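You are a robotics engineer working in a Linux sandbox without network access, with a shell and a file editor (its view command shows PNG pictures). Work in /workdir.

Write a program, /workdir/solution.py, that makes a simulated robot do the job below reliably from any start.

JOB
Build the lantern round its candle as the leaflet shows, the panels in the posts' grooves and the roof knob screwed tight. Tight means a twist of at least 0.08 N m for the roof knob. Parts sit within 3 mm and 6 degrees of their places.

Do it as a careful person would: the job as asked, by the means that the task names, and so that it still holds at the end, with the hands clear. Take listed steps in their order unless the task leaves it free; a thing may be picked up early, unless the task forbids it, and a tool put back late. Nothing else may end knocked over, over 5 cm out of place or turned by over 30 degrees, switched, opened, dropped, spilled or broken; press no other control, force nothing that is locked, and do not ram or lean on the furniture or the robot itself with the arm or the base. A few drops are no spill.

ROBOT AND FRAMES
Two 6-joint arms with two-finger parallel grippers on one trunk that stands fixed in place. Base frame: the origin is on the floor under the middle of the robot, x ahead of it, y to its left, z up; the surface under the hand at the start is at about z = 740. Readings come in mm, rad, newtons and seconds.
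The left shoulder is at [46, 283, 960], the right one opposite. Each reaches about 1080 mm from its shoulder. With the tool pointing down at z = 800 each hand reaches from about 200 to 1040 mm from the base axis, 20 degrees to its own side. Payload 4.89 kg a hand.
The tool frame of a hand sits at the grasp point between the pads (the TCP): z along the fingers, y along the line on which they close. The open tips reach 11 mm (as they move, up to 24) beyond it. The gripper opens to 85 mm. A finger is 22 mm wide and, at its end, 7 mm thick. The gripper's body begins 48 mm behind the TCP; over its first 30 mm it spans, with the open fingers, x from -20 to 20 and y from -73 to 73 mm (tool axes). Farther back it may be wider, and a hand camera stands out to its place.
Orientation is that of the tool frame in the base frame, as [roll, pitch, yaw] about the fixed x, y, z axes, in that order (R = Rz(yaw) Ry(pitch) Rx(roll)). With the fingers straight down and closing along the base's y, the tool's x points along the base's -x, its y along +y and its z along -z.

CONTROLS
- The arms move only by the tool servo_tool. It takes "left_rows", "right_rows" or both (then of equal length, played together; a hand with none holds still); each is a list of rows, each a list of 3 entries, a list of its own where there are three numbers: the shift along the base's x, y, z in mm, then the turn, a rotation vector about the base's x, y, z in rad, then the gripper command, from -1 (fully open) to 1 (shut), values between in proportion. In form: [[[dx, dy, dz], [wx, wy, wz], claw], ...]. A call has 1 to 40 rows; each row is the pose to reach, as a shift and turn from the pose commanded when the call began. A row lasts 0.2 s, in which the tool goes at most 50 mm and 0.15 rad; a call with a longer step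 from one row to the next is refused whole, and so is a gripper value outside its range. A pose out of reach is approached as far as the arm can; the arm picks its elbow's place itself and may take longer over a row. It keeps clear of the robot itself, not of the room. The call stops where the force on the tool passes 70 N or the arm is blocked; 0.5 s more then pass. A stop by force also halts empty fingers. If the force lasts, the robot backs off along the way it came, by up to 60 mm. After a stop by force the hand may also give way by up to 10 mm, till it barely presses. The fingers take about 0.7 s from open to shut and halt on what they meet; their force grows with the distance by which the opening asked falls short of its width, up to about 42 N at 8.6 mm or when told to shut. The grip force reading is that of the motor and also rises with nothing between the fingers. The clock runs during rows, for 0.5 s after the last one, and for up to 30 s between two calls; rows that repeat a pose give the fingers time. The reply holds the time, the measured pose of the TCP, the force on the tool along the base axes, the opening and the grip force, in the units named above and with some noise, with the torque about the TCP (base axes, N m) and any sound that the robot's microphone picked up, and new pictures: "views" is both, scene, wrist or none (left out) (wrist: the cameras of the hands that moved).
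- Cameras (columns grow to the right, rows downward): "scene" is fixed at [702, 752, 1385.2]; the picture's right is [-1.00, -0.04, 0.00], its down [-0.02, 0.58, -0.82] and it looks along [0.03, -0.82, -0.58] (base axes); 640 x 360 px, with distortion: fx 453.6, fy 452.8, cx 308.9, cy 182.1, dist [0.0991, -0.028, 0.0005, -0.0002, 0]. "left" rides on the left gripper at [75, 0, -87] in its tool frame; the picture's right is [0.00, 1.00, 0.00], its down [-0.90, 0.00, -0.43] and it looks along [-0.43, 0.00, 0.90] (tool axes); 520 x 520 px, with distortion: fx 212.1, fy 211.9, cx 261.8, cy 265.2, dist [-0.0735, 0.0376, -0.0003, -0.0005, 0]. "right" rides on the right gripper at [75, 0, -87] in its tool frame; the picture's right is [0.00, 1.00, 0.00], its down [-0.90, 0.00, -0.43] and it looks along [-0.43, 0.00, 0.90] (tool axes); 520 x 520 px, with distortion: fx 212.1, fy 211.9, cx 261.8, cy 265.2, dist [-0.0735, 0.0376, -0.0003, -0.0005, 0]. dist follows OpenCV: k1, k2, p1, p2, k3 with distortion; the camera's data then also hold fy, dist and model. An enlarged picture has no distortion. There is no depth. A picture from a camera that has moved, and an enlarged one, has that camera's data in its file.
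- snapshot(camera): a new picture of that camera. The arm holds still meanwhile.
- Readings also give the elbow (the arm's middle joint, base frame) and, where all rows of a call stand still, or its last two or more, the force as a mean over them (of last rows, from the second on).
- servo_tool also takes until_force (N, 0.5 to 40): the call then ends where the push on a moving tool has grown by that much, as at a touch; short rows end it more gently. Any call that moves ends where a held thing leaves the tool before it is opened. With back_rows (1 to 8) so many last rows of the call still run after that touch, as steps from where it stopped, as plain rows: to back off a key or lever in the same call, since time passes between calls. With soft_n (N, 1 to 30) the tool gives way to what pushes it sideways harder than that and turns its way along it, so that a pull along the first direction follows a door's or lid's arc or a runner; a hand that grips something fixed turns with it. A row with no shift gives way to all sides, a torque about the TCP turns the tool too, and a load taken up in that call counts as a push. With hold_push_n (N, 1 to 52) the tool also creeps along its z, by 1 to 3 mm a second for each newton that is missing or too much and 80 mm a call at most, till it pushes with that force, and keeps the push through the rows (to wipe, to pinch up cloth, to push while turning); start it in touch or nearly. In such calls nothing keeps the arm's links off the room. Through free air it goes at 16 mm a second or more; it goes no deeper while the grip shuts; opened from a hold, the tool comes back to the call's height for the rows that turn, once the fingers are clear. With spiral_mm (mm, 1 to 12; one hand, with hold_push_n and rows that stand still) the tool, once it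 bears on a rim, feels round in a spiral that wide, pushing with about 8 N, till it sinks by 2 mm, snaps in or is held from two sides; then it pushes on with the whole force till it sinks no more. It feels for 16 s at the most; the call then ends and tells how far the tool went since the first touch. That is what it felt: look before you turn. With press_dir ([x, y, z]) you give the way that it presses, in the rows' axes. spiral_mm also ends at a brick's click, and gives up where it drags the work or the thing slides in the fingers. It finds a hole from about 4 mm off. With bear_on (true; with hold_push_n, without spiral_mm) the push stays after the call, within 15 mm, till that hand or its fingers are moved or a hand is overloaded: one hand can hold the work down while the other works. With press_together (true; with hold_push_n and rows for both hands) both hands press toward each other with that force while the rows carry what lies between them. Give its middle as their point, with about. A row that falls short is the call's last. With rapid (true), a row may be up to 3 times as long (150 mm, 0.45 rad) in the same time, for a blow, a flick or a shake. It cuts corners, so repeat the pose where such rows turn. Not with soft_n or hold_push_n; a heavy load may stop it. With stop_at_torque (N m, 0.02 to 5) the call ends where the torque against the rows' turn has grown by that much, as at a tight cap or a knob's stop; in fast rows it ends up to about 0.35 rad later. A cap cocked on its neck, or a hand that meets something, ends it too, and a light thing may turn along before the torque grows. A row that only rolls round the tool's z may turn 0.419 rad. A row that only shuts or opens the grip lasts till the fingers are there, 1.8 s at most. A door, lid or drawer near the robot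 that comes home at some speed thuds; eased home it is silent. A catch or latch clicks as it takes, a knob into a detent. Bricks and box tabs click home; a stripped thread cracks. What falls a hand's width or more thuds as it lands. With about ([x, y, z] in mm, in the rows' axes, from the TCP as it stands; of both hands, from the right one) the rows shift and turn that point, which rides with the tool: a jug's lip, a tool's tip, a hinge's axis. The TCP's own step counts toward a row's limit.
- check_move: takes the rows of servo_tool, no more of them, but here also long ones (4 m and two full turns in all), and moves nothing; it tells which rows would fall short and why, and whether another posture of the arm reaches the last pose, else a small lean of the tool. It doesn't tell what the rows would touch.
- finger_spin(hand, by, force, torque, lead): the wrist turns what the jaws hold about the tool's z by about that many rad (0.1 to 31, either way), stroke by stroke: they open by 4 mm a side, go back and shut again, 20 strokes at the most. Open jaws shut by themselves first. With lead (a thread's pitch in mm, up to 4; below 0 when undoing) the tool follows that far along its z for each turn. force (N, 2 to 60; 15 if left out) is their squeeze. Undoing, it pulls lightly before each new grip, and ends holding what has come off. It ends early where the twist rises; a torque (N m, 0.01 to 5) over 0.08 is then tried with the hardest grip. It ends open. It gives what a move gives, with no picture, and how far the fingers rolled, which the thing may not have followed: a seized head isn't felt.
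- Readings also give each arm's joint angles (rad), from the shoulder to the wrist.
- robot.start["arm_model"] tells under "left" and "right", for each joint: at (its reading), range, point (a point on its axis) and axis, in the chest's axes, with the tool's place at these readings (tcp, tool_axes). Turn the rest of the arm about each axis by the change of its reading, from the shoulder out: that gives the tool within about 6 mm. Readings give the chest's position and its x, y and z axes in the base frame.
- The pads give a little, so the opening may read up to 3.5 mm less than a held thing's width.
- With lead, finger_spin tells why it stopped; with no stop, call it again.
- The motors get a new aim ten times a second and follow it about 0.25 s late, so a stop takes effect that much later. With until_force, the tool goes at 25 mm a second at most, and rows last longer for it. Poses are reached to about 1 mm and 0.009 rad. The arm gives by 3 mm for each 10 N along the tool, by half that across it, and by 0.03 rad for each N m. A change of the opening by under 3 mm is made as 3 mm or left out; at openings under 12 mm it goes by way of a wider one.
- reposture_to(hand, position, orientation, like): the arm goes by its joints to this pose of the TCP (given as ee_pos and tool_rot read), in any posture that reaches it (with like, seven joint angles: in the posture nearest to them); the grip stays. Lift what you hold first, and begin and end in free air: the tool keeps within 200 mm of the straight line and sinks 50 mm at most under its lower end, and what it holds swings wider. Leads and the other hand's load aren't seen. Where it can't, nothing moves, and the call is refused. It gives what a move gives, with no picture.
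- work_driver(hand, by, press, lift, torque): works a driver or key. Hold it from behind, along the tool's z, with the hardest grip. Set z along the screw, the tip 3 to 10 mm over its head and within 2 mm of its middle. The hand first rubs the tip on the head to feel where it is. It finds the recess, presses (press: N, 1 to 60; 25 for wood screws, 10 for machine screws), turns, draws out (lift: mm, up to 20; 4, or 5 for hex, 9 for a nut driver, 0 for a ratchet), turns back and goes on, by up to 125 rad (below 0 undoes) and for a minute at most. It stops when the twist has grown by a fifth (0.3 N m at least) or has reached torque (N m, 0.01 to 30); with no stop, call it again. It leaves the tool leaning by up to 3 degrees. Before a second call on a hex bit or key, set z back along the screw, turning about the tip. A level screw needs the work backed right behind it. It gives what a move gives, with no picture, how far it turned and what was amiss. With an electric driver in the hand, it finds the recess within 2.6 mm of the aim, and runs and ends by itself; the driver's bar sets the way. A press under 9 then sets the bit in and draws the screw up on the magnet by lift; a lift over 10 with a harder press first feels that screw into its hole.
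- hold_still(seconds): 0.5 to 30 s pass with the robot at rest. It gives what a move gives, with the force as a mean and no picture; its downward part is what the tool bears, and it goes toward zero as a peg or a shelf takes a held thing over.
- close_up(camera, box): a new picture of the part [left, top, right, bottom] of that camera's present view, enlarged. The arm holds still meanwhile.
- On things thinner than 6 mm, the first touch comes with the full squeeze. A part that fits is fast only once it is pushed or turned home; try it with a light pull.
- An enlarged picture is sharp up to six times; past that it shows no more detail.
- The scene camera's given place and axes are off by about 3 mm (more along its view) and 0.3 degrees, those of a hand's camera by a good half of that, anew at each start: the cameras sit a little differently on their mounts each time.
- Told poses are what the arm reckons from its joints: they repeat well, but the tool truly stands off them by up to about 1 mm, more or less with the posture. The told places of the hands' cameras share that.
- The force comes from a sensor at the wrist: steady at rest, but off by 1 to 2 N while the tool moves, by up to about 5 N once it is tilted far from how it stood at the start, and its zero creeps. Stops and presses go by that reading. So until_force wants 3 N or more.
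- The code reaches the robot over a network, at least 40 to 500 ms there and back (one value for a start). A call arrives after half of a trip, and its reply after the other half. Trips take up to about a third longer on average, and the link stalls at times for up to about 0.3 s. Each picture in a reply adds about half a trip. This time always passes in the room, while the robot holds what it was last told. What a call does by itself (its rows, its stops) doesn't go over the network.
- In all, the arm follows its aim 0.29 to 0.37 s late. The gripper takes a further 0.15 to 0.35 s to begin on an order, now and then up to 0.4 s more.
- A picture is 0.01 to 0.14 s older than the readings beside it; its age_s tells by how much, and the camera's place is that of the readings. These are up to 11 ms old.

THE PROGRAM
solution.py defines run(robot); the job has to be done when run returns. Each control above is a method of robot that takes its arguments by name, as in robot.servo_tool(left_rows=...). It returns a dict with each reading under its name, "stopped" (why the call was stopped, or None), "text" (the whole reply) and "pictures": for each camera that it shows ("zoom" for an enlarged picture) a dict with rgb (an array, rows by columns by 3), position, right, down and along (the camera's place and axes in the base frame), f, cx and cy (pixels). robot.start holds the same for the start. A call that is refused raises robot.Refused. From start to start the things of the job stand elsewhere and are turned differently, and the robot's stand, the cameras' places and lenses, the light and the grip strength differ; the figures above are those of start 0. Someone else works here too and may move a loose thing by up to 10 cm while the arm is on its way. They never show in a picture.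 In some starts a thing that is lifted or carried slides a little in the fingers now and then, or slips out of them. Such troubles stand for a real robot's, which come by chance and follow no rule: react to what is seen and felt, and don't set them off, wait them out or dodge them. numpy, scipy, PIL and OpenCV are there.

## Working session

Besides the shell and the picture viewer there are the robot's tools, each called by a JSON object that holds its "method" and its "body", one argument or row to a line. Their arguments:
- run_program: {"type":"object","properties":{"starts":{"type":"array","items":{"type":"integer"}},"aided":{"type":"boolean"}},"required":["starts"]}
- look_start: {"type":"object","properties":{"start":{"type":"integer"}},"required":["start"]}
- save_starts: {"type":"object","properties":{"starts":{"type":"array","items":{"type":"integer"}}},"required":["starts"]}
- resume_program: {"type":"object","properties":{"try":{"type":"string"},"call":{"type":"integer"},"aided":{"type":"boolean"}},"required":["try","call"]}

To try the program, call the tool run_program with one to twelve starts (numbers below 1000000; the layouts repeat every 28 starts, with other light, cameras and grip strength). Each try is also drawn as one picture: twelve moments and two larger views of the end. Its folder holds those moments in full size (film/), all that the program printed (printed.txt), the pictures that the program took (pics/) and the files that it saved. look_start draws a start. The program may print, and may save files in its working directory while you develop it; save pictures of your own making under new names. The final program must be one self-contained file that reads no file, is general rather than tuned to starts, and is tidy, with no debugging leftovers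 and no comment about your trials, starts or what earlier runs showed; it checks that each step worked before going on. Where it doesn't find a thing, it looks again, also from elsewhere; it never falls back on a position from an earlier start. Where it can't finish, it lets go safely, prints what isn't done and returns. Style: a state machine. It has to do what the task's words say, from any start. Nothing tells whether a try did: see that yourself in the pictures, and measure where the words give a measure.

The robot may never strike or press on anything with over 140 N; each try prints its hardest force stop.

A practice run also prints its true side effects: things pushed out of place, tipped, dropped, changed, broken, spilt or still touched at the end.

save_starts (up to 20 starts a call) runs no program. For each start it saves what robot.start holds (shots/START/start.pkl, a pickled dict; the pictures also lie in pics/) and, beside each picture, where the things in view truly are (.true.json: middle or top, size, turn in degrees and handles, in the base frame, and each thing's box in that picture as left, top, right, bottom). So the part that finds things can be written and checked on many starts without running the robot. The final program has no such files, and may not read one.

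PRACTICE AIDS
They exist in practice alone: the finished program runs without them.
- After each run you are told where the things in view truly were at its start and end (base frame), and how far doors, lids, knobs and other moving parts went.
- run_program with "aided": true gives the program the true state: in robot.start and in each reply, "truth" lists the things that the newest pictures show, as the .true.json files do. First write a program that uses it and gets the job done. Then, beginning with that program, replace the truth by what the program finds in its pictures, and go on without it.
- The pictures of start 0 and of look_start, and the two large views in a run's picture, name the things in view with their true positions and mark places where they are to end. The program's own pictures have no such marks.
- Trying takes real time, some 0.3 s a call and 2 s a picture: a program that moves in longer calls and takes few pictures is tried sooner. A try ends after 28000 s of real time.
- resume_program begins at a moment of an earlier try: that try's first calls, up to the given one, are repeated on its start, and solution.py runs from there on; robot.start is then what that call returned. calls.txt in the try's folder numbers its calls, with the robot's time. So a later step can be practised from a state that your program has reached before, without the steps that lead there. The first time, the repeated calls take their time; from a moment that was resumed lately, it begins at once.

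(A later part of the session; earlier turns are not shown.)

```bash
cd /workdir; cat src/a_head.py src/e_arm.py src/f_ways.py
```

```text
"""Builds the lantern kit round its candle, as its leaflet shows.

The parts are found and measured by fitting their edges to the hand cameras' pictures. A state
machine takes them one by one, lines each up over its seat and lowers it by touch.
"""

import collections
import contextlib
import dataclasses
import functools
import itertools
import math

import cv2
import numpy as np
from scipy.optimize import least_squares, linear_sum_assignment
from scipy.sparse.csgraph import dijkstra
from scipy.spatial import ConvexHull
from scipy.spatial.transform import Rotation


class Trouble(Exception):
    """A step did not go as it should."""


class NoWay(Trouble):
    """A hand cannot get where it is to go; nothing has moved."""


# ---------------------------------------------------------------------------------------------
# Poses are 4 x 4 matrices in the base frame; lengths are in mm, angles in rad.
# ---------------------------------------------------------------------------------------------

X, Y, Z = np.eye(3)
DEG = math.pi / 180
QUARTER = math.pi / 2


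def vec(*values):
    return np.array(values, float)


def length(v):
    return np.linalg.norm(v, axis=-1)


def unit(v):
    return v / length(v)[..., None]


def pose(at=(0, 0, 0), turn=(0, 0, 0)):
    matrix = np.eye(4)
    matrix[:3, :3] = Rotation.from_rotvec(turn).as_matrix()
    matrix[:3, 3] = at
    return matrix


def inverse(matrix):
    return np.linalg.inv(matrix)


def place_of(matrix):
    return matrix[..., :3, 3].copy()


def turn_between(start, end):
    return Rotation.from_matrix(end[..., :3, :3] @ np.swapaxes(start[..., :3, :3], -1, -2)).as_rotvec()


def carry(matrix, points):
    return np.asarray(points, float) @ matrix[:3, :3].T + matrix[:3, 3]


def shifted(matrix, shift):
    moved = matrix.copy()
    moved[..., :3, 3] += shift
    return moved


def turned(matrix, turn, about):
    return pose(about, turn) @ pose(-np.asarray(about, float)) @ matrix


def tipped(matrix, turn):
    return turned(matrix, turn, place_of(matrix))


def between(start, end, shares):
    """Poses on the straight way from one pose to another."""
    poses = np.tile(start, (len(shares), 1, 1))
    poses[:, :3, :3] = Rotation.from_rotvec(np.outer(shares, turn_between(start, end))).as_matrix() @ start[:3, :3]
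    return shifted(poses, np.outer(shares, place_of(end) - place_of(start)))


def yaw_of(matrix):
    return math.atan2(matrix[1, 0] - matrix[0, 1], matrix[0, 0] + matrix[1, 1])


def tilt_of(matrix):
    return math.acos(np.clip(matrix[2, 2], -1, 1))


def fallen(matrix):
    return tilt_of(matrix) > 45 * DEG


def wrap(angle, period=2 * math.pi):
    return (angle + period / 2) % period - period / 2


def planar_fit(points, targets):
    """The level shift and turn that brings points nearest to their targets."""
    a, b = ((p - p.mean(axis=0)) @ (1, 1j, 0) for p in (points, targets))
    return shifted(turned(np.eye(4), np.angle((b * a.conj()).sum()) * Z, points.mean(axis=0)),
                   (targets - points).mean(axis=0) * (1, 1, 0))


def tool_pose(at, yaw=0.0, lean=0.0):
    """Fingers down; the yaw turns them, the lean tips them away from the camera."""
    return pose(at, yaw * Z) @ pose(turn=(math.pi - lean) * Y)


# ---------------------------------------------------------------------------------------------
# The arms
# ---------------------------------------------------------------------------------------------

OPEN = 85.0
CAMERA_MOUNT = pose((75, 0, -87), -25.47 * DEG * Y) @ pose(turn=QUARTER * Z)
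UPPER_ARM, FOREARM, WRIST_OFFSET, WRIST_LINK, HAND_LENGTH = 425.0, 392.2, 133.5, 100.0, 242.0


class Hand:
    """One arm with its gripper and camera."""

    def __init__(self, robot, side):
        self.robot, self.side, self.sign = robot, side, 1 if side == "left" else -1
        self.lens = robot.start["pictures"][side]
        self.shoulder = vec(*robot.start["chest position"]) + robot.start["arm_model"][side]["point"][0]
        self.home = tool_pose((460, 330 * self.sign, 1080))
        self.mount = CAMERA_MOUNT       # how the camera truly sits on the gripper
        self.offset = np.zeros(3)       # brings this arm's reckoning in line with the bench's height
        self.calibrated = False
        self.claw = -1.0
        self.load, self.grip = None, None       # the thing held, and its pose in the tool frame
        self.read(robot.start)
        self.aim = self.told
        self.drift = place_of(camera_pose(self.lens) @ inverse(CAMERA_MOUNT)) - place_of(self.told)

    def read(self, reply):
        def reading(name):
            return np.array(reply[f"{self.side}_{name}"], float)

        self.told = pose(reading("ee_pos"), Rotation.from_euler("xyz", reading("tool_rot")).as_rotvec())
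        self.width = float(reading("grip_width"))
        self.stopped = reply["stopped"]
        if self.load:
            self.load.where = self.tool @ self.grip

    @property
    def tool(self):
        return shifted(self.told, self.drift + self.offset)

    @property
    def aimed(self):
        """Where the tool is bound for: the arm lands on it in small steps, now short and now over."""
        return shifted(self.aim, self.drift + self.offset)

    def posture(self, tools):
        """For tool poses: what is left of the reach (mm), the wrist's roll, and balls along the arm."""
        along = tools[:, :3, 2]
        wrist = place_of(tools) - HAND_LENGTH * along - self.shoulder
        swing = np.arctan2(wrist[:, 1], wrist[:, 0])
        swing += self.sign * np.arcsin(WRIST_OFFSET / np.maximum(length(wrist[:, :2]), WRIST_OFFSET))
        out = np.c_[np.cos(swing), np.sin(swing), 0 * swing]
        across = np.cross(Z, out)
        link = unit(np.cross(along, across))
        corner = wrist - WRIST_LINK * link
        end = corner + self.sign * WRIST_OFFSET * across
        span = length(end)
        roll = np.arctan2((tools[:, :3, 1] * link).sum(axis=1), -(tools[:, :3, 0] * link).sum(axis=1))
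        slack = np.min([UPPER_ARM + FOREARM - span, span - 250, 200 * (2.9 - np.abs(roll)),
                        400 * (0.93 - np.abs((along * across).sum(axis=1)))], axis=0)
        bend = np.arccos(np.clip((span ** 2 + UPPER_ARM ** 2 - FOREARM ** 2) / (2 * span * UPPER_ARM), -1, 1))
        rise = np.arcsin(end[:, 2] / span) + bend
        elbow = UPPER_ARM * (np.cos(rise)[:, None] * out + np.sin(rise)[:, None] * Z)
        centres = [corner, (corner + wrist) / 2, (corner + end) / 2] + [end + k / 4 * (elbow - end) for k in range(5)]
        return slack, roll, np.stack(centres, axis=1) + self.shoulder, vec(46, 44, 44, 44, 44, 44, 46, 58)

    def shift(self, shift, turn=(0, 0, 0), step=40.0, **options):
        """Moves straight on from the pose now commanded."""
        shift, turn = np.asarray(shift, float), np.asarray(turn, float)
        count = min(39, math.ceil(max(length(shift) / step, length(turn) / min(0.14, step / 150), 1)))
        rows = [[(shift * k / count).tolist(), (turn * k / count).tolist(), self.claw]
                for k in [*range(1, count + 1), count]]
        self.read(self.robot.servo_tool(**{self.side + "_rows": rows}, **options))
        aim = shifted(turned(self.aim, turn, place_of(self.aim)), shift)
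        miss, twist = place_of(self.told) - place_of(aim), turn_between(aim, self.told)
        twist *= 1.0 if length(twist) > 0.8 * DEG else 0.25 * turn.any()
        self.aim = shifted(turned(aim, twist, place_of(aim)), miss * np.where(np.abs(miss) > 1.0, 1.0, 0.25))
        if self.load and (self.width < self.load.kind.width - 5 or "left the tool" in str(self.stopped)):
            name, self.load = self.load.kind.name, None
            raise Trouble(f"the {name} has left the fingers")

    def move(self, goal, **options):
        self.shift(place_of(goal) - place_of(self.aimed), turn_between(self.aim, goal), **options)

    def jaws(self, width):
        claw = float(np.clip(1 - 2 * width / OPEN, -1, 1))
        if claw != self.claw:
            self.claw = claw
            self.shift((0, 0, 0))

    def feel(self, drop, step, force=4.0):
        """Goes down until something is touched; tells whether it was."""
        self.shift(-drop * Z, step=step, until_force=force)
        return bool(self.stopped)

    def settle(self, goal, point):
        """Brings the load to a pose, minding above all this point of it."""
        turn = turn_between(self.load.where, goal)
        if length(turn) > 0.45 * DEG:
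            self.shift(place_of(goal @ inverse(self.grip) - self.aimed), turn, 5.0, until_force=8.0)
        shift = carry(goal, point) - carry(self.load.where, point) - place_of(self.aimed - self.tool)
        if length(shift) > 0.15:
            self.shift(shift, step=5.0, until_force=8.0)

    def spin(self, angle, torque):
        """Screws on what is between the fingers; tells whether the torque was reached."""
        reply = self.robot.finger_spin(hand=self.side, by=angle, force=20, torque=torque, lead=math.copysign(1, angle))
        self.read(reply)
        self.aim, self.claw = self.told, 1 - 2 * self.width / OPEN
        return "torque asked for" in reply["text"]

    def sees(self, tool, points, others):
        """Which points the camera would have in sight with the tool at this pose."""
        camera = tool @ self.mount
        local = carry(inverse(camera), points)
        own = [(gripper_shape(round(self.width)), tool)] + ([(self.load.shape, tool @ self.grip)] if self.load else [])
        framed = np.abs(local[:, :2]).max(axis=1) < 1.1 * local[:, 2]
        return framed & in_sight(place_of(camera), points, own + others)

    def look(self, points, margin=5.0):
        """An enlarged picture that takes in these points."""
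        local = carry(inverse(self.tool @ self.mount), np.reshape(points, (-1, 3)))
        depth = np.maximum(local[:, 2:], 20.0)
        flat = np.r_[(local[:, :2] - margin) / depth, (local[:, :2] + margin) / depth].clip(-1.3, 1.3)
        pixels = vec(self.lens["cx"], self.lens["cy"]) + self.lens["f"] * flat
        size = self.lens["rgb"].shape[0]
        half = np.clip(np.ptp(pixels, axis=0).max() / 2, size / 12, size / 2)
        middle = np.clip((pixels.min(axis=0) + pixels.max(axis=0)) / 2, half, size - half)
        corners = [int(round(v)) for v in np.r_[middle - half, middle + half]]
        picture = self.robot.close_up(camera=self.side, box=corners)["pictures"]["zoom"]
        tool = camera_pose(picture) @ inverse(CAMERA_MOUNT)
        self.drift += 0.5 * (place_of(tool) - place_of(self.told) - self.drift)
        tool = shifted(tool, self.offset)
        return View(picture, tool, self.mount, [(gripper_shape(round(self.width)), tool)])

    def aiming(self, tool, point, distance):
        """A tool pose, shifted so that the camera has a point before it, just clear of the fingers."""
        return shifted(tool, point - carry(tool @ self.mount, distance * vec(0, -0.1, 1)))


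# ---------------------------------------------------------------------------------------------
# Finding ways and grips
# ---------------------------------------------------------------------------------------------

MARGIN = 30.0          # a gap smaller than this begins to cost
SAG = 22.0             # a load is given this much room to slide down in the fingers
BARRED = 1000.0        # the cost from which a pose is out of the question


def price(gaps, margin=MARGIN):
    return 12 * (np.clip(margin - gaps, 0, margin) / margin) ** 3 + np.where(gaps < 0.5, BARRED * (1.5 - gaps), 0)


def risk(hand, tools, obstacles, width=None):
    """The cost, per mm of way, of each tool pose. A load's sagged twin adds to it, but bars nothing."""
    slack, roll, arm, radii = hand.posture(tools)
    balls = gripper_balls(hand.width if width is None else width)
    skin = carry(hand.grip, hand.load.shape.skin) if hand.load else np.zeros((0, 3))
    points = np.r_[skin - SAG * hand.grip[:3, 2], skin, balls[:, :3]] if hand.load else balls[:, :3]
    centres = np.concatenate([points @ tools[:, :3, :3].transpose(0, 2, 1) + place_of(tools)[:, None], arm], axis=1)
    radii = np.r_[np.zeros(2 * len(skin)), balls[:, 3], radii]
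    least = np.where(np.arange(len(radii)) < len(skin), 1.0, -np.inf)
    low, high = centres.min(axis=0) - radii[:, None] - MARGIN, centres.max(axis=0) + radii[:, None] + MARGIN
    cost = price(slack + 2, 23.0) + 2 * np.maximum(np.abs(roll) - 1.7, 0) ** 2 + 0.05 * roll ** 2
    for shape, where in obstacles:
        corners = carry(where, shape.corners)
        near = ((low < corners.max(axis=0)) & (high > corners.min(axis=0))).all(axis=1)
        if near.any():
            gaps = shape.gap(carry(inverse(where), centres[:, near]), radii[near], MARGIN)
            cost += price(np.maximum(gaps, least[near]).min(axis=1))
    return cost


def distance(start, end):
    return length(place_of(end) - place_of(start)) + 120 * length(turn_between(start, end))


def stopovers(hand, start, goal):
    """Poses by way of which a route may go."""
    nodes = [shifted(end, way * far) for end in (start, goal) for far in (25, 60, 110, 170, 230)
             for way in (Z, -end[:3, 2])[:1 + (end[2, 2] > -0.99)]]
    a, b = place_of(start), place_of(goal)
    stances = [start, goal, tool_pose((0, 0, 0), 0, 15 * DEG)]
    for share, back, height in itertools.product((0, 0.5, 1), (0, 90, 200), (-50, 30, 110)):
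        at = a + share * (b - a)
        at[2] = max(a[2], b[2], 1000) + height
        at -= back * unit((at - hand.shoulder) * (1, 1, 0))
        nodes += [shifted(stance, at - place_of(stance)) for stance in stances]
    return np.array(nodes)


def route(hand, goal, obstacles):
    """The cheapest chain of straight moves to a pose, each with its highest risk."""
    nodes = np.r_[[hand.aimed, goal], stopovers(hand, hand.aimed, goal)]
    risks = risk(hand, nodes, obstacles)
    limit = max(BARRED, 1.2 * risks[0])
    if risks[1] >= BARRED:
        raise NoWay(f"the {hand.side} hand has no room where it is to go")
    nodes = nodes[risks < limit]
    spans = distance(nodes[:, None].repeat(len(nodes), 1).reshape(-1, 4, 4),
                     np.tile(nodes, (len(nodes), 1, 1))).reshape(len(nodes), -1)
    toll = 120 + 8 * np.minimum(risks[risks < limit], 12)
    costs, tried = spans + toll, {}
    for _ in range(600):
        total, before = dijkstra(costs, indices=0, return_predecessors=True)
        if not np.isfinite(total[1]):
            break
        chain = [1]
        while chain[0] != 0:
            chain.insert(0, before[chain[0]])
        hops = list(zip(chain, chain[1:]))
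        if all(hop in tried for hop in hops):
            return [(nodes[j], tried[i, j]) for i, j in hops]
        for i, j in set(hops) - set(tried):
            count = math.ceil(spans[i, j] / 8) + 1
            along = risk(hand, between(nodes[i], nodes[j], (np.arange(count) + 0.5) / count), obstacles)
            barred = along >= np.where(np.arange(count) < 3 * (i == 0), limit, BARRED)
            costs[i, j] += np.inf if barred.any() else np.minimum(along, 30).mean() * spans[i, j]
            tried[i, j] = along.max()
    raise NoWay(f"the {hand.side} hand finds no way")


def raised(hand, tools, height):
    """Tool poses moved up; at the end of the reach also tipped, about the load's foot, to stay within it."""
    foot = pose(place_of(hand.grip)) if hand.load else pose()
    poses = shifted(tools, height * Z).reshape(-1, 4, 4) @ foot
    axes = np.cross(unit((place_of(poses) - hand.shoulder) * (1, 1, 0)), Z)
    for _ in range(int(height // 8)):
        short = hand.posture(poses @ inverse(foot))[0] < 5
        poses[:, :3, :3] = Rotation.from_rotvec(axes * DEG * short[:, None]).as_matrix() @ poses[:, :3, :3]
    return (poses @ inverse(foot)).reshape(tools.shape)


def grip_costs(hand, kind, grips, where, obstacles, lift):
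    """What each grip costs on a thing at this pose: open round it, open above it, and lifting it."""
    tools = (where @ grips).reshape(-1, 4, 4)
    costs = risk(hand, tools, obstacles, kind.opening) + risk(hand, raised(hand, tools, lift), obstacles, kind.width)
    for share in 0.4, 1.0:
        costs += risk(hand, raised(hand, tools, share * kind.rise), obstacles + [(kind.shape, where)], kind.opening)
    return 6 * costs.reshape(grips.shape[:2])


@dataclasses.dataclass(order=True)
class Plan:
    """How a part is carried to its seat, or to a depot on the board where it is gripped anew.

    Its two grips are alike but for a turn that leaves the part the same.
    """

    cost: float
    hand: Hand = dataclasses.field(compare=False)
    part: Thing = dataclasses.field(compare=False)
    hold: int = dataclasses.field(compare=False)
    pick_grip: np.ndarray = dataclasses.field(compare=False)
    place_grip: np.ndarray = dataclasses.field(compare=False)
    tip: float = dataclasses.field(compare=False, default=0.0)
    depot: np.ndarray = dataclasses.field(compare=False, default=None)


def best_plan(hand, part, grips, pick_costs, place_costs, **more):
    totals = pick_costs.min(axis=1) + place_costs.min(axis=1)
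    hold = np.argmin(totals)
    pick_grip, place_grip = (grips[hold, np.argmin(costs[hold])] for costs in (pick_costs, place_costs))
    return Plan(totals[hold], hand, part, hold, pick_grip, place_grip, **more)
```

```bash
cd /workdir; cat src/g_bench.py
```

```text
# ---------------------------------------------------------------------------------------------
# The bench: what stands where, and the hands' moves and looks among it
# ---------------------------------------------------------------------------------------------

SURE = 0.5             # the share of its edges from which a thing counts as seen
IDLE_HAND = Shape([box((-110, -90, -330), (125, 90, 25))])
TABLE = Shape([box((-1000, -1000, -100), (1000, 1000, 0))])

# Kept out of, as seen from the board's middle: the leaflet's stand behind it and the wall to its right.
LEAFLET_FOOT = vec((235, -350, -9), (195, -220, -9), (195, 260, -9))
SURROUNDINGS = [Shape([np.r_[LEAFLET_FOOT, LEAFLET_FOOT + (156, 0, 220), LEAFLET_FOOT + (300, 0, 0)]]),
                Shape([box((-900, -800, -100), (900, -615, 900))])]


class Bench:
    def __init__(self, robot):
        self.hands = [Hand(robot, "left"), Hand(robot, "right")]
        self.things, self.lost = [], []
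        self.room = [(TABLE, pose(BENCH_TOP * Z))]
        self.board = None
        self.wary = False       # after trouble, not all may stand where it is thought to
        self.steps = leaflet()
        self.seats = [seat for step in self.steps for seat in step]

    @property
    def base(self):
        return self.seats[0].thing

    @property
    def built(self):
        return [seat.thing for seat in self.seats if seat.thing]

    def shapes(self, *without):
        return [(thing.shape, thing.where) for thing in self.things if thing not in without]

    @property
    def known(self):
        """The shapes of the things that are not lost."""
        return self.shapes(*self.lost, *self.built * (self.base in self.lost))

    @property
    def lantern(self):
        """All that is built so far, as one body."""
        return Kind("lantern", merged([(part.shape, inverse(self.base.where) @ part.where) for part in self.built]), 4)

    def obstacles(self, hand):
        idle = [(IDLE_HAND, other.tool) for other in self.hands if other is not hand]
        return self.room + self.shapes(hand.load) + idle

    def surroundings(self, hand):
        """What stays in this hand's way, wherever the parts are."""
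        return self.room + [(IDLE_HAND, other.home) for other in self.hands if other is not hand]

    def clearings(self, part):
        """The spots on the board that are farthest from the other things."""
        spots = carry(self.board, list(itertools.product((-110, -30, 50), range(-380, 381, 76), [0])))
        others = self.shapes(part, *[thing for thing in self.things if thing.kind is BOARD])
        gaps = np.min([shape.gap(carry(inverse(where), spots), 0.0, 0.0) for shape, where in others], axis=0)
        return spots[np.argsort(-gaps)[:6]]

    def marks(self, seat):
        return np.vstack([carry(bearer.thing.where @ inverse(bearer.where), points) for bearer, points in seat.marks])

    def goal(self, seat):
        """Where a part belongs, given how the things that bear it truly stand."""
        planned = carry(self.base.where, np.vstack([points for _, points in seat.marks]))
        return planar_fit(planned, self.marks(seat)) @ self.base.where @ seat.where

    def home(self, seat):
        return shifted(self.goal(seat), -seat.thread * Z)

    def at_seat(self, seat, part):
        """Whether a part is in or right over a seat."""
        return length(place_of(part.where - self.goal(seat))[:2]) < 20

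    def in_place(self, seat, part):
        error = inverse(self.home(seat)) @ part.where
        twist = 0.0 if part.kind.sides == ROUND else wrap(yaw_of(error), 2 * math.pi / part.kind.sides)
        return length(place_of(error)) < 2.8 and max(abs(twist), tilt_of(error)) < 5 * DEG

    # Moving

    def travel(self, hand, goal):
        if distance(hand.aimed, goal) > 1.0:
            for stopover, highest in route(hand, goal, self.obstacles(hand)):
                guard = {"until_force": 18.0} if self.wary and highest > 0.5 else {}
                hand.move(stopover, step=20.0 if hand.load or highest >= 2 else 40.0, **guard)
                if hand.stopped or distance(hand.tool, stopover) > 10:
                    raise Trouble(f"the {hand.side} hand was held up on its way")

    def take_up(self, hand):
        """Makes this the working hand."""
        for other in self.hands:
            if other is not hand:
                self.travel(other, other.home)
        if self.base and not hand.calibrated:
            self.calibrate(hand)

    def face(self, hand, points, liked, floor=BENCH_TOP, subjects=()):
        """Takes the hand, above a given height, to a pose near the liked one that shows the points well."""
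        centre = points.mean(axis=0)
        shifts = vec((0, 0, 0), (60, 0, 0), (-60, 0, 0), (0, 70, 0), (0, -70, 0), (0, 0, 50), (0, 0, 110), (0, 0, -40))
        stances = [turned(turned(liked, lean * DEG * liked[:3, 1], centre), yaw * DEG * Z, centre)
                   for yaw in (0, 25, -25, 55, -55, 90, -90) for lean in (0, 12, -12, -25)]
        tools = np.array([shifted(stance, shift) for stance in stances for shift in shifts])
        risks = risk(hand, tools, self.obstacles(hand) + [(TABLE, pose((floor - MARGIN / 2) * Z))])
        costs = 30 * risks + distance(liked, tools)
        others, best = self.shapes(hand.load, *subjects), (30 * BARRED, None)
        for tool, cost in zip(tools[np.argsort(costs)], np.sort(costs)):
            if cost < best[0]:
                cost += 500 * (1 - hand.sees(tool, points, others).mean())
                best = min(best, (cost, tool), key=lambda choice: choice[0])
        if best[1] is None:
            raise NoWay(f"the {hand.side} hand finds no place to look from")
        self.travel(hand, best[1])

    # Measuring

    def rests(self, kind, guess):
        """How a thing may rest near a guess: level as a rule, but a round one may hang over the board's edge."""
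        if kind.sides != ROUND or guess[2, 3] > BOARD_TOP + 10 or fallen(guess):
            return [guess]
        level = pose(carry(guess, kind.shape.middle) * (1, 1, 0) + BOARD_TOP * Z, yaw_of(guess) * Z)
        at, radius = place_of(inverse(self.board) @ level)[:2], kind.shape.high[0]
        over, axis = max(zip(np.abs(at) - BOARD.shape.high[:2], range(2)))
        rests = [level] if over < 8 else []
        if -8 < over < radius:
            out, beyond = self.board[:3, axis] * np.sign(at[axis]), max(over - 2, 0)
            tilt = math.asin(9 / (radius + beyond))
            foot = shifted(level, -(kind.shape.middle[2] * out + beyond * Z) * math.sin(tilt))
            rests.append(tipped(foot, tilt * np.cross(Z, out)))
        if over > radius - 8:
            rests.append(shifted(level, (BENCH_TOP - BOARD_TOP) * Z))
        return rests

    def fit_resting(self, view, kind, guess, spread, others):
        """The best-borne-out pose of a thing at rest near a guess, with its support."""
        loose = guess[2, 3] < BOARD_TOP + 3
        yaw = 0.0 if kind.sides == ROUND else min(0.2 if loose else 0.05, spread / length(kind.shape.high[:2]))
        fits = []
        for rest in self.rests(kind, guess):
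            sway = 0.025 * (3 * DEG < tilt_of(rest) and not fallen(rest))
            freedom = freedoms((spread, spread, 25 * sway if self.base else 2.0), (sway, sway, yaw))
            fits.append(locate(view, kind.shape, rest, freedom, others))
        where, share = max(fits, key=lambda found: found[1] - 0.15 * tilt_of(found[0]))
        if fallen(where) or self.wary and loose and kind is KNOB:
            return self.fit_stance(view, kind, where, others)
        return where, share

    def fit_stance(self, view, kind, guess, others):
        """Tries the ways in which a part may rest after a fall; the guess is kept unless another is plainly better."""
        shape, headings = (PLAIN_POST, 2) if kind is POST else (kind.shape, 12)
        at = np.r_[carry(guess, shape.middle)[:2], min(carry(guess, shape.corners)[:, 2].min(), BOARD_TOP)]
        rests = [kind.resting(at, tilt * DEG, math.atan2(guess[1, 2], guess[0, 2]) + k * 2 * math.pi / headings)
                 for tilt in TILTS[kind] for k in range(headings if 0 < tilt < 180 else 1)]
        fits = []
        for rest in [guess] + rests:
            where = refine(view, shape, rest, freedoms((2, 2, 0), (0, 0, 0.2)), others, 2.5)
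            share, bore = support(view, shape, where, others), bore_shows(view, where) if kind is KNOB else 0.0
            fits.append((share + bore + (0.15 if rest is guess else 0.05 * (not fallen(rest))), where, share))
        return max(fits, key=lambda found: found[0])[1:]

    def fit_grooves(self, view, where, others):
        """Turns a standing post so that its grooves lie as the picture shows them."""
        tops = [locate(view, POST_TOP, where @ turn, freedoms((1, 1, 0), (0, 0, 0.03)), others)
                for turn in quarters(pose())]
        return max(enumerate(tops), key=lambda top: top[1][1] - 0.04 * bool(top[0]))

    def measure(self, view, thing, spread):
        """Fits a resting thing anew; tells whether the picture bears it out."""
        where, share = self.fit_resting(view, thing.kind, thing.where, spread, self.shapes(thing))
        if share > SURE and thing.kind is POST and thing not in self.built and not fallen(where):
            where = where @ pose(turn=self.fit_grooves(view, where, self.shapes(thing))[0] * QUARTER * Z)
        if share > SURE:
            thing.where = where
        return share > SURE

    def measure_lantern(self, view, spread, pivot):
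        """Fits the lantern anew, most exactly at a given point; tells whether the picture bears it out.

        Where it fits far better higher or lower, that is the arm's error, and is taken out along the line of sight.
        """
        searches = [(0.0, spread, 0.0), (0.07, spread, 0.6)] + [(0.2, 7.0, 0.0)] * (spread > 1)
        choices = [(handicap, 0, freedoms((size, size, rise), (0, 0, size / 150))) for handicap, size, rise in searches]
        where, share = fit(view, self.lantern.shape, self.base.where, choices, self.shapes(*self.built), pivot)
        sight = pivot - place_of(view.camera)
        if share > SURE:
            self.move_lantern(shifted(where, sight * (self.base.where - where)[2, 3] / sight[2]))
        return share > SURE

    def move_lantern(self, where):
        motion = where @ inverse(self.base.where)
        for thing in self.built:
            thing.where = motion @ thing.where

    def fit_load(self, hand, view, give):
        """How the load sits between the pads: as it was, swung round, or slid down by up to about give mm."""
        kind, across = hand.load.kind, unit(view.tool[:3, 1] * (1, 1, 0))
        axes = np.c_[np.cross(across, Z), across, Z]
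        sway = float(kind is not KNOB)      # a ball shows no tilt
        droop = 0.06 * (kind is FRAME)      # the frame is held by one rail
        choices = [(0.0, 0, freedoms((0.6, 0.3, 0), (0, 0.005 * sway, 0), axes)),
                   (0.05, 0, freedoms((0.4 if sway else 1.5, 0.3, 0), (0, 0.06 * sway, 0), axes)),
                   (0.05, 0.4 * give, freedoms((0.7 * sway, 0.3, 0.3 * give), (0, 0.015 * sway, 0), axes))]
        choices += [(0.12, 0.4 * give, freedoms((2 * sway, 0.3, 0.3 * give), (droop, swing * sway, 0), axes))
                    for swing in ((0.08, 0.14) if kind is PANEL else (0.08,))]
        return fit(view, kind.shape, view.tool @ hand.grip, choices, self.shapes(hand.load), carry(view.tool, 12 * Z))

    def measure_load(self, hand, view, felt=False):
        """Fits the load anew. Once its height was felt, only a plain slide overrules that."""
        where, share = self.fit_load(hand, view, hand.load.kind.grasp)
        if felt and (view.tool @ hand.grip - where)[2, 3] < 2.5:
            where, share = self.fit_load(hand, view, 0.0)
        if share < 0.7 * SURE:
            raise Trouble(f"the {hand.load.kind.name} cannot be made out in the fingers")
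        hand.grip = inverse(view.tool) @ where
        hand.load.where = hand.tool @ hand.grip

    def calibrate(self, hand):
        """Works out, from four views of the base, how the camera sits on its gripper."""
        top = self.base.where @ pose(30 * Z)
        outline = carry(top, square(82, 0))
        sightings = []
        for yaw, lean in (0, -15), (0, 15), (-90 * hand.sign, 0), (80 * hand.sign, -30):
            liked = hand.aiming(tool_pose(Z, yaw * DEG, lean * DEG), place_of(top), 300)
            self.face(hand, outline, liked, BOARD_TOP + 160, self.built)
            view, others = hand.look(self.base.corners, 10), self.shapes(self.base)
            where, share = locate(view, BASE.shape, self.base.where, freedoms((3.5, 3.5, 2), (0, 0, 0.02)), others)
            if share < SURE:
                raise Trouble("the base is not where it was seen")
            where = refine(view, BASE.shape, where, freedoms((3, 3, 3), (0.003, 0.003, 0.02)), others)
            sightings.append((view.camera, inverse(view.camera) @ where @ pose(30 * Z)))

        def misfit(values):
            mount, base = pose(values[:3], values[3:6]), pose(place_of(top) + values[6:9], values[9] * Z)
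            errors = [values[:3] / 1.8, values[3:6] / 0.003]
            for camera, sighting in sightings:
                seen = camera @ mount @ sighting
                errors += [place_of(seen - base) / (0.25, 0.25, 0.45), turn_between(base, seen) / (0.004, 0.004, 0.001)]
            return np.concatenate(errors)

        values = least_squares(misfit, np.r_[np.zeros(9), yaw_of(top)]).x
        hand.mount, hand.offset, hand.calibrated = hand.mount @ pose(values[:3], values[3:6]), -values[8] * Z, True
        self.move_lantern(pose(place_of(self.base.where) + values[6:9] * (1, 1, 0), values[9] * Z))

    # Searching

    def vacant(self, kind, where):
        """Whether a thing could lie there: on or by the board, and not in another's place."""
        if self.board is None:
            return True
        foot = np.r_[kind.shape.skin[kind.shape.skin[:, 2] < 50], [Z]]
        footprint = carry(where, foot) * (1, 1, 0) + (BOARD_TOP + 9) * Z
        gaps = [shape.gap(carry(inverse(place), footprint), 0.0, 1.0).min() for shape, place in self.known]
        return min(gaps) > -3 and (np.abs(place_of(inverse(self.board) @ where))[:2] < (215, 560)).all()

    def judge(self, view, kind, guess):
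        """The pose that fits best near a guess, and its support, counting less where little of it is in sight."""
        others = self.known
        where, share = self.fit_resting(view, kind, guess, 5.0 if kind.sides == ROUND else 3.0, others)
        if kind is POST and fallen(where):
            share -= 0.1        # any two long edges look much like a lying post
        elif kind is POST:
            where, share = self.fit_grooves(view, where, others)[1]
            share = (share + support(view, kind.shape, where, others)) / 2
        seen = view.sees(carry(where, kind.shape.skin + Z), others).mean()
        return where, share * min(1.0, seen / 0.4)

    def confirm(self, hand, kind, guess):
        return self.judge(hand.look(carry(guess, kind.shape.corners), 12), kind, guess)

    def guesses(self, view, kind):
        """Lists of poses at which a picture may show a thing, the likeliest first in each.

        Things are told by their tops; a dropped post also by its sides, standing or lying.
        """
        yield scan(view, kind.shape, pose(BOARD_TOP * Z), {ROUND: 0.0, 2: math.pi}.get(kind.sides, QUARTER))
        dropped = [thing for thing in self.lost if thing.kind is kind and thing.corners[:, 2].min() < BOARD_TOP + 3]
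        if kind is POST and dropped:
            last, freedom = place_of(dropped[0].where)[:2], freedoms((10, 10, 0), (0, 0, 0.14))
            fits = [locate(view, PLAIN_POST, pose((*last + (x, y), BOARD_TOP), yaw * DEG * Z), freedom, self.known)
                    for x, y, yaw in itertools.product(range(-80, 81, 40), range(-80, 81, 40), (-30, 0, 30))]
            yield [where for where, _ in sorted(fits, key=lambda found: -found[1])
                   if len(view.trace(PLAIN_POST, where, self.known)[0]) > 90]
            yield [where for where in scan(view, PLAIN_POST, POST.resting(BOARD_TOP * Z, QUARTER, 0), 2 * math.pi)
                   if length(where[:2, 3] - last) < min(130, length(carry(where, 140 * Z)[:2] - last))]

    def find(self, hand, view, kind, sure):
        """The best-borne-out pose of a thing of this kind that the picture shows, or None."""
        best = None, sure
        for guesses in self.guesses(view, kind):
            vacant = itertools.islice((guess for guess in guesses if self.vacant(kind, guess)), 5)
            for guess, share in sorted((self.judge(view, kind, guess) for guess in vacant), key=lambda f: -f[1])[:3]:
                if share > sure - 0.15:
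                    best = max(best, self.confirm(hand, kind, guess), key=lambda f: f[1])
                if best[1] > 0.78:
                    return best[0]
        return best[0]

    def wanted(self, kind):
        return kind.count - sum(thing.kind is kind and thing not in self.lost for thing in self.things)

    def lose(self, thing):
        """Counts a thing as lost; a rack and the parts in it are lost together."""
        kinds = next((pair for pair in RACKS.items() if thing.kind in pair), [thing.kind])
        spared = self.lost + self.built[1:] + [hand.load for hand in self.hands]
        self.lost += [other for other in self.things if other.kind in kinds and other not in spared]

    def note(self, kind, where):
        """Enters a thing that was found; the nearest lost one of its kind is taken to be it."""
        missing = [thing for thing in self.lost if thing.kind is kind]
        if not missing:
            self.things.append(Thing(kind, where))
            return
        thing = min(missing, key=lambda thing: length(place_of(thing.where - where)))
        self.lost.remove(thing)
        if thing is self.base:
            self.move_lantern(where)
        else:
            thing.where = where

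    def taken(self, kind, where, *without):
        return any(thing.kind is kind and length(place_of(thing.where - where)) < 20
                   for thing in self.things if thing not in without)

    def sought(self, kind):
        """A thing as it is looked for: the base with what is built on it, a rack with the parts in it."""
        if kind is BASE:
            return self.lantern
        racks = [thing for thing in self.things if thing.kind is kind]
        stock = [(PLAIN_POST if inmate is POST else inmate.shape, at) for inmate, at in kind.slots
                 if not racks or self.taken(inmate, racks[0].where @ at)]
        return Kind(kind.name, merged([(kind.shape, pose())] + stock), kind.sides) if stock else kind

    def search(self, hand, view, sure):
        """Looks through a wide picture for all that is wanted: in the racks, where it last was, then anywhere."""
        for kind in filter(self.wanted, KIT):
            if kind in RACKS and self.wanted(RACKS[kind]):
                continue
            sought = self.sought(kind)
            slots = [rack.where @ at for rack in self.things for inmate, at in rack.kind.slots if inmate is kind]
            slots.sort(key=lambda at: length(place_of(at - view.camera)))
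            slots += [slot @ perch for slot in slots for perch in PERCHES if kind is PANEL]
            for slot in slots + [thing.where for thing in self.lost if thing.kind is kind]:
                if self.wanted(kind) and not self.taken(kind, slot, *self.lost):
                    if view.sees(carry(slot, sought.shape.skin)).mean() > 0.6:
                        where, share = self.confirm(hand, sought, slot)
                        if share > sure - 0.1:
                            self.note(kind, where)
            while self.wanted(kind) and (where := self.find(hand, view, sought, sure)) is not None:
                self.note(kind, where)

    def find_board(self):
        """Finds the base, and the board that it stands on, from high over the bench."""
        for y in -200, 200, -420, 0:
            hand = self.hands[y <= 0]
            self.take_up(hand)
            self.travel(hand, tool_pose((800, y, 1085)))
            view = hand.look(box((560, y - 500, BOARD_TOP), (1030, y + 500, BOARD_TOP)))
            base = self.find(hand, view, BASE, 0.65)
            if base is not None:
                guesses = [guess for guess in scan(view, BOARD.shape, pose(BOARD_TOP * Z), 20 * DEG)
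                           if (np.abs(place_of(guess - base)) < (100, 300, 10)).all()]
                fits = [locate(view, BOARD.shape, guess, freedoms((3, 3, 0), (0, 0, 0.01)), [(BASE.shape, base)])
                        for guess in guesses[:4]]
                board, share = max(fits, key=lambda f: f[1], default=(None, 0.0))
                if share > SURE:
                    self.board, self.seats[0].thing = board, Thing(BASE, shifted(base, (BOARD_TOP - base[2, 3]) * Z))
                    self.things += [Thing(BOARD, board), self.base]
                    self.room += [(shape, board) for shape in SURROUNDINGS]
                    return self.take_up(hand)
        raise Trouble("the base is nowhere to be seen")

    def stations(self):
        """Places to look from: over what was lost, over the board's halves, then slantwise.

        Each is a hand, a point on the board, how far round it to look, and the hand's yaw and lean.
        """
        for (yaw, lean), kind in itertools.product(((0, None), (70, -20)), KIT):
            for thing in [thing for thing in self.lost if thing.kind is kind][-1:]:
                x, y, _ = place_of(inverse(self.board) @ thing.where)
                yield self.hands[int(y < 60)], (np.clip(x, -60, 100 if lean else 30), y), 170, yaw, lean
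        for hand in self.hands:
            yield hand, (-10, 235 * hand.sign), 230, 0, None
        for (x, y, yaw, lean), hand in itertools.product(
                ((80, 330, 60, -10), (-120, 300, -50, -10), (60, 110, -60, 0), (-120, 110, 40, -20)), self.hands):
            yield hand, (x, y * hand.sign), 180, yaw, lean

    def survey(self):
        """Looks the board over, from ever new places, until everything is found."""
        for number, (hand, (x, y), half, yaw, lean) in enumerate(self.stations()):
            if not any(self.wanted(kind) for kind in KIT):
                return
            hand = next((holder for holder in self.hands if holder.load), hand)
            self.take_up(hand)
            middle = carry(self.board, (x, y, 0))
            liked = tool_pose(middle + (25, 0, 336))
            if lean is not None:
                liked = hand.aiming(tool_pose(Z, yaw * hand.sign * DEG, lean * DEG), middle, 380)
            with contextlib.suppress(NoWay):
                self.face(hand, middle[None], liked, BOARD_TOP + 200, self.things)
                self.search(hand, hand.look(middle + square(half, 0)), 0.72 - 0.012 * number)

    def check(self, hand, *without):
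        """Takes a wide picture; a loose thing that should show in it but does not counts as lost."""
        view = hand.look(carry(hand.tool @ hand.mount, square(1000, 100)))
        for thing in self.things:
            if thing.kind is BOARD or thing in (*self.built[1:], *self.lost, *without):
                continue
            others = self.shapes(thing, *self.built * (thing is self.base))
            in_view = view.sees(carry(thing.where, thing.shape.skin + Z), others).mean() > 0.55
            if in_view and support(view, thing.shape, thing.where, self.shapes(thing)) < SURE:
                closer = hand.look(thing.corners, 12)
                if thing is self.base:
                    seen = self.measure_lantern(closer, 3.0, place_of(thing.where))
                else:
                    seen = self.measure(closer, thing, 3.0)
                if not seen:
                    self.lose(thing)
```

```bash
cd /workdir; diff -r /tmp/src_034 src; cat dev/dbg.py dev/res.py dev/build.sh
```

```text
diff -r /tmp/src_034/c_kit.py src/c_kit.py
143a144
> PERCHES = [pose((12 * side, 0, 9), -10 * side * DEG * Y) for side in (1, -1)]      # a panel on its slot's rim
diff -r /tmp/src_034/g_bench.py src/g_bench.py
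206,207c206,208
<                    (0.05, 0.4 * give, freedoms((0.7 * sway, 0.3, 0.3 * give), (0, 0.015 * sway, 0), axes)),
<                    (0.12, 0.4 * give, freedoms((2 * sway, 0.3, 0.3 * give), (droop, 0.08 * sway, 0), axes))]
---
>                    (0.05, 0.4 * give, freedoms((0.7 * sway, 0.3, 0.3 * give), (0, 0.015 * sway, 0), axes))]
>         choices += [(0.12, 0.4 * give, freedoms((2 * sway, 0.3, 0.3 * give), (droop, swing * sway, 0), axes))
>                     for swing in ((0.08, 0.14) if kind is PANEL else (0.08,))]
324c325
<         return any(thing.kind is kind and length(place_of(thing.where - where)) < 10
---
>         return any(thing.kind is kind and length(place_of(thing.where - where)) < 20
343a345
>             slots += [slot @ perch for slot in slots for perch in PERCHES if kind is PANEL]
diff -r /tmp/src_034/h_build.py src/h_build.py
350,356c350,358
<         hand, tool = self.hand, self.depot @ inverse(self.hand.grip)
<         error = place_of(self.part.where - self.depot)
<         if length(error[:2]) > 8 or self.plan.depot is not None:
<             self.bench.travel(hand, raised(hand, tool, self.part.kind.lift + SAG))
<             self.bench.measure_load(hand, hand.look(self.part.corners, 10))
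<             tool = self.depot @ inverse(hand.grip)
<         hand.move(shifted(tool, -5 * Z), step=3.0, until_force=6.0 if self.plan.depot is None else 4.0)
---
>         bench, hand, part, depot = self.bench, self.hand, self.part, self.depot
>         for offset in PECKS[1:6]:
>             if offset.any() or length(place_of(part.where - depot)[:2]) + 120 * abs(tilt_of(inverse(depot) @ part.where)) > 6:
>                 bench.travel(hand, raised(hand, depot @ inverse(hand.grip), part.kind.lift + SAG))
>                 bench.measure_load(hand, hand.look(part.corners, 10))
>                 hand.settle(shifted(depot, offset + (part.kind.lift + SAG / 2) * Z), np.zeros(3))
>             hand.move(shifted(depot @ inverse(hand.grip), offset - 5 * Z), step=3.0, until_force=5.0)
>             if (part.where - depot)[2, 3] < 3.5:
>                 break


# ---- development hooks ----
import pickle, time, traceback, sys
np.set_printoptions(precision=2,suppress=True,linewidth=200)
NPIC=[0]; NCALL=[0]; NOW=[0.0]; T0=time.time()
def fmt(T): return f'{place_of(T)} y{yaw_of(T)/DEG:.1f} t{(T[:2,2]/DEG).round(1)}'
def tp(T):
    y=T[:3,1]; yaw=math.atan2(-y[0],y[1]); R=pose(turn=-yaw*Z)@T
    return f'{place_of(T).round(1)} yaw {yaw/DEG:.0f} lean {math.atan2(R[0,2],-R[2,2])/DEG:.0f}'
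def keep(v,name,width=85): pickle.dump((v.rgb.astype('u1'),v.camera,v.f,v.centre,v.tool,width),open(name+'.pkl','wb'))
TRUTH=[None]
NAMES={'lantern base':BASE,'top frame':FRAME,'lantern roof':ROOF,'candle dish':DISH,'pillar candle':CANDLE,'cupola dome':DOME,'roof knob':KNOB,'corner post':POST,'crossed panel':PANEL}
SEEN={}
def true_report(bench):
    T=TRUTH[0]; TRUTH[0]=None
    if not T: return
    T=T['things'] if isinstance(T,dict) else T
    for t in T:
        k=NAMES.get(t['name']); mine=[m for m in bench.things if m.kind is k]
        if not mine: continue
        m=min(mine,key=lambda m:length(carry(m.where,m.shape.middle)-t['centre'])); d=vec(*t['centre'])-carry(m.where,m.shape.middle)
        dy=0 if k.sides==ROUND else wrap(t['yaw']*DEG-yaw_of(m.where),QUARTER)/DEG
        if any(h.load is m for h in bench.hands) or length(d)>1.6 or abs(dy)>1.6 or abs(t['tilt']-tilt_of(m.where)/DEG)>1.5:
            key=(id(m),tuple(t['centre']),t['tilt'],tuple(d.round()))
            if key not in SEEN: print(f"        TRUE {k.name} {t['centre']} yaw {t['yaw']} tilt {t['tilt']} | off {d.round(1)} {dy:.1f} mine tilt {tilt_of(m.where)/DEG:.1f}")
            SEEN[key]=1
class Counting:
    def __init__(s,robot): s.r=robot; s.start=robot.start; s.Refused=robot.Refused
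    def __getattr__(s,name):
        def call(**k):
            NCALL[0]+=1; reply=getattr(s.r,name)(**k); NOW[0]=reply.get('time_s',NOW[0]); TRUTH[0]=reply.get('truth') or TRUTH[0]; return reply
        return call
_read=Hand.read
def read(self,reply):
    _read(self,reply); self.force=vec(*reply[self.side+'_wrist_force']); self.torque=vec(*reply[self.side+'_ft_torque']); self.squeeze=reply[self.side+'_finger_force']
    extra=[l for l in reply['text'].split('\n') if l and not l.startswith(('left_','right_','time_s','chest','left joints','right joints','stops so')) and 'changed by as much as was asked' not in l]
    if extra: print('      >>',NOW[0],extra)
Hand.read=read
LAST=[None]
def flush(bench):
    if LAST[0] is None: return
    v,n,width=LAST[0]; LAST[0]=None; true_report(bench)
    im=cv2.resize(v.rgb.astype('u1'),None,fx=1.5,fy=1.5,interpolation=cv2.INTER_CUBIC)
    for k,t in enumerate(bench.things):
        if not v.inside(v.project(carry(t.where,t.shape.skin))[0]).any(): continue
        for u,w in v.trace(t.shape,t.where,bench.shapes(t))[1]: cv2.circle(im,(int((1.5*u+.25)*16),int((1.5*w+.25)*16)),11,[(0,255,0),(0,255,255),(255,255,0),(255,0,255)][k%4],-1,cv2.LINE_AA,4)
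    cv2.imwrite(f'v{n:03d}.jpg',im[...,::-1],[1,88])
    pickle.dump((v.rgb.astype('u1'),v.camera,v.f,v.centre,v.tool,width,[(t.kind.name,t.where) for t in bench.things]),open(f'v{n:03d}.pkl','wb'))
BENCH=[None]
_look=Hand.look
def look(self,*a,**k):
    flush(BENCH[0]); v=_look(self,*a,**k); NPIC[0]+=1; LAST[0]=v,NPIC[0],self.width; v.n=NPIC[0]; return v
Hand.look=look
_shift=Hand.shift
def shift(self,sh,turn=(0,0,0),step=40.0,**o):
    flush(BENCH[0]); _shift(self,sh,turn,step,**o)
    if o and self.load is not None and sh[2]<0:
        b=BUILDER[0]; g=b.bench.goal(b.seat)
        print(f'      feel {-sh[2]:.1f} {"STOP" if self.stopped else "free"} rel {fmt(inverse(g)@self.load.where)} F{self.force} T{self.torque}')
    elif o and self.stopped: print('      stop',tp(self.tool),self.force)
Hand.shift=shift
_locate=locate
def locate(view,shape,guess,freedom,others=(),pivot=None):
    w,s=_locate(view,shape,guess,freedom,others,pivot)
    name=next((k.name for k in KIT+(BOARD,) if k.shape is shape),'top' if shape is POST_TOP else 'lantern' if shape.high[0]>80 and shape.high[1]>80 else 'stocked').replace(' ','_'); c=carry(guess,shape.middle) if pivot is None else pivot
    print(f'    v{view.n:03d} {name} {s:.2f} n{freedom.shape[1]} d{carry(w@inverse(guess),c)-c} r{(turn_between(guess,w)/DEG).round(1)} at {fmt(w)}')
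    return w,s
_fs=Bench.fit_stance
def fs(self,view,kind,guess,others):
    w,s=_fs(self,view,kind,guess,others); print(f'    v{view.n:03d} stance {s:.2f} tilt {tilt_of(w)/DEG:.0f} heading {math.atan2(w[1,2],w[0,2])/DEG:.0f} middle {carry(w,kind.shape.middle)}'); return w,s
Bench.fit_stance=fs
_cal=Bench.calibrate
def cal(self,hand):
    _cal(self,hand); d=inverse(CAMERA_MOUNT)@hand.mount; print('  calibrated',hand.side,place_of(d),turn_between(np.eye(4),d)/DEG,hand.offset,fmt(self.base.where))
Bench.calibrate=cal
BUILDER=[None]
def snapshot(b):
    B=b.bench; ix=lambda t: B.things.index(t) if t in B.things else None
    return dict(things=[(t.kind.name,t.where) for t in B.things],lost=[ix(t) for t in B.lost],board=B.board,seats=[ix(s.thing) for s in B.seats],
        hands=[dict({k:v for k,v in vars(h).items() if k not in('robot','load','lens')},load=ix(h.load),lens=dict(h.lens,rgb=np.zeros((520,0)))) for h in B.hands],
        hand=B.hands.index(b.hand),seat=b.seat and B.seats.index(b.seat),part=ix(b.part),
        rest={k:v for k,v in vars(b).items() if k not in('robot','bench','hand','seat','part','plan','shunned','missed') and not callable(v)},plan=b.plan and (b.plan.hold,b.plan.pick_grip,b.plan.place_grip,b.plan.tip,b.plan.depot),npic=NPIC[0],ncall=NCALL[0])
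def restore(robot,d):
    hs=[]
    def init(self,robot,side):
        vars(self).update(d['hands'][side=='right']); self.robot=robot
    Hand.__init__=init
    b=Builder(robot); B=b.bench; kinds={k.name:k for k in KIT+(BOARD,)}
    B.things=[Thing(kinds[n],w) for n,w in d['things']]; th=lambda i: None if i is None else B.things[i]
    B.lost=[th(i) for i in d['lost']]; B.board=d['board']; B.room+=[(s,B.board) for s in SURROUNDINGS]
    for s,i in zip(B.seats,d['seats']): s.thing=th(i)
    for h in B.hands: h.load=th(h.load)
    b.hand=None if d['hand'] is None else B.hands[d['hand']]; b.seat=None if d['seat'] is None else B.seats[d['seat']]; b.part=th(d['part']); vars(b).update(d['rest'])
    if d.get('plan'): b.plan=Plan(0,b.hand,b.part,*(d['plan'] if len(d['plan'])==5 else d['plan'][1:]))
    NPIC[0]=d['npic']; NCALL[0]=d['ncall']
    return b
STATES=[n for n in ('begin','survey','choose','view_seat','sight','pick','bring','sound','enter','lower','tighten','release','inspect','recover','park','give_up','set_down') if hasattr(Builder,n)]
SNAPS={}; STOP_AT=None; RESUME=None
def traced(name,f):
    def state(self):
        flush(self.bench); SNAPS[NCALL[0]]=dict(snapshot(self),state=name) if NCALL[0] not in SNAPS else SNAPS[NCALL[0]]
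        if STOP_AT and STOP_AT(self,name): return None
        head=f'[{NCALL[0]} t{NOW[0]:.0f} r{time.time()-T0:.0f}] {name}'
        if name=='view_seat': print('='*20,self.part.kind.name,self.hand.side,tp(self.part.where@self.plan.place_grip),'->',tp(self.bench.goal(self.seat)@self.plan.place_grip))
        if name=='sight' and self.plan.depot is not None: print('='*20,self.part.kind.name,'REGRIP',self.hand.side,round(self.plan.cost),tp(self.part.where@self.plan.place_grip),'->',tp(self.plan.depot@self.plan.place_grip),'tilt',round(tilt_of(self.part.where)/DEG),round(tilt_of(self.plan.depot)/DEG))
        print(head)
        try: return f(self)
        except Trouble: raise
        except Exception: print(traceback.format_exc()); raise
    state.__name__=name
    return state
for n in STATES: setattr(Builder,n,traced(n,getattr(Builder,n)))
import builtins
LOG=[]
def print(*a,**k):
    LOG.append(' '.join(map(str,a)))
    if LOG[-1].startswith(('Trouble','END','Not done','Traceback','The lantern')): builtins.print(LOG[-1][-500:])
def run(robot):
    robot=Counting(robot)
    b=restore(robot,RESUME) if RESUME else Builder(robot)
    if RESUME: b.begin=getattr(b,RESUME['state'])
    BUILDER[0]=b; BENCH[0]=b.bench
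    try: b.run()
    except Exception: print(traceback.format_exc())
    flush(b.bench); pickle.dump(SNAPS,open('snaps.pkl','wb'))
    print('END',NCALL[0],'calls',NPIC[0],'pics',f't{NOW[0]:.0f} r{time.time()-T0:.0f}','built',len(b.bench.built))
    open('log.txt','w').write('\n'.join(LOG)+'\n')
import sys,pickle,base64
S=pickle.load(open(f'/workdir/runs/{sys.argv[1]}/snaps.pkl','rb')); d=S[int(sys.argv[2])]; print(d['state'])
open('/workdir/dev/_res.py','w').write('import base64\nRESUME=pickle.loads(base64.b64decode(%r))\n'%base64.b64encode(pickle.dumps(d)))
#!/bin/bash
cd /workdir; cat src/[a-z]_*.py > solution.py; for f in "$@"; do cat dev/$f >> solution.py; done; python3 -m py_compile solution.py
```

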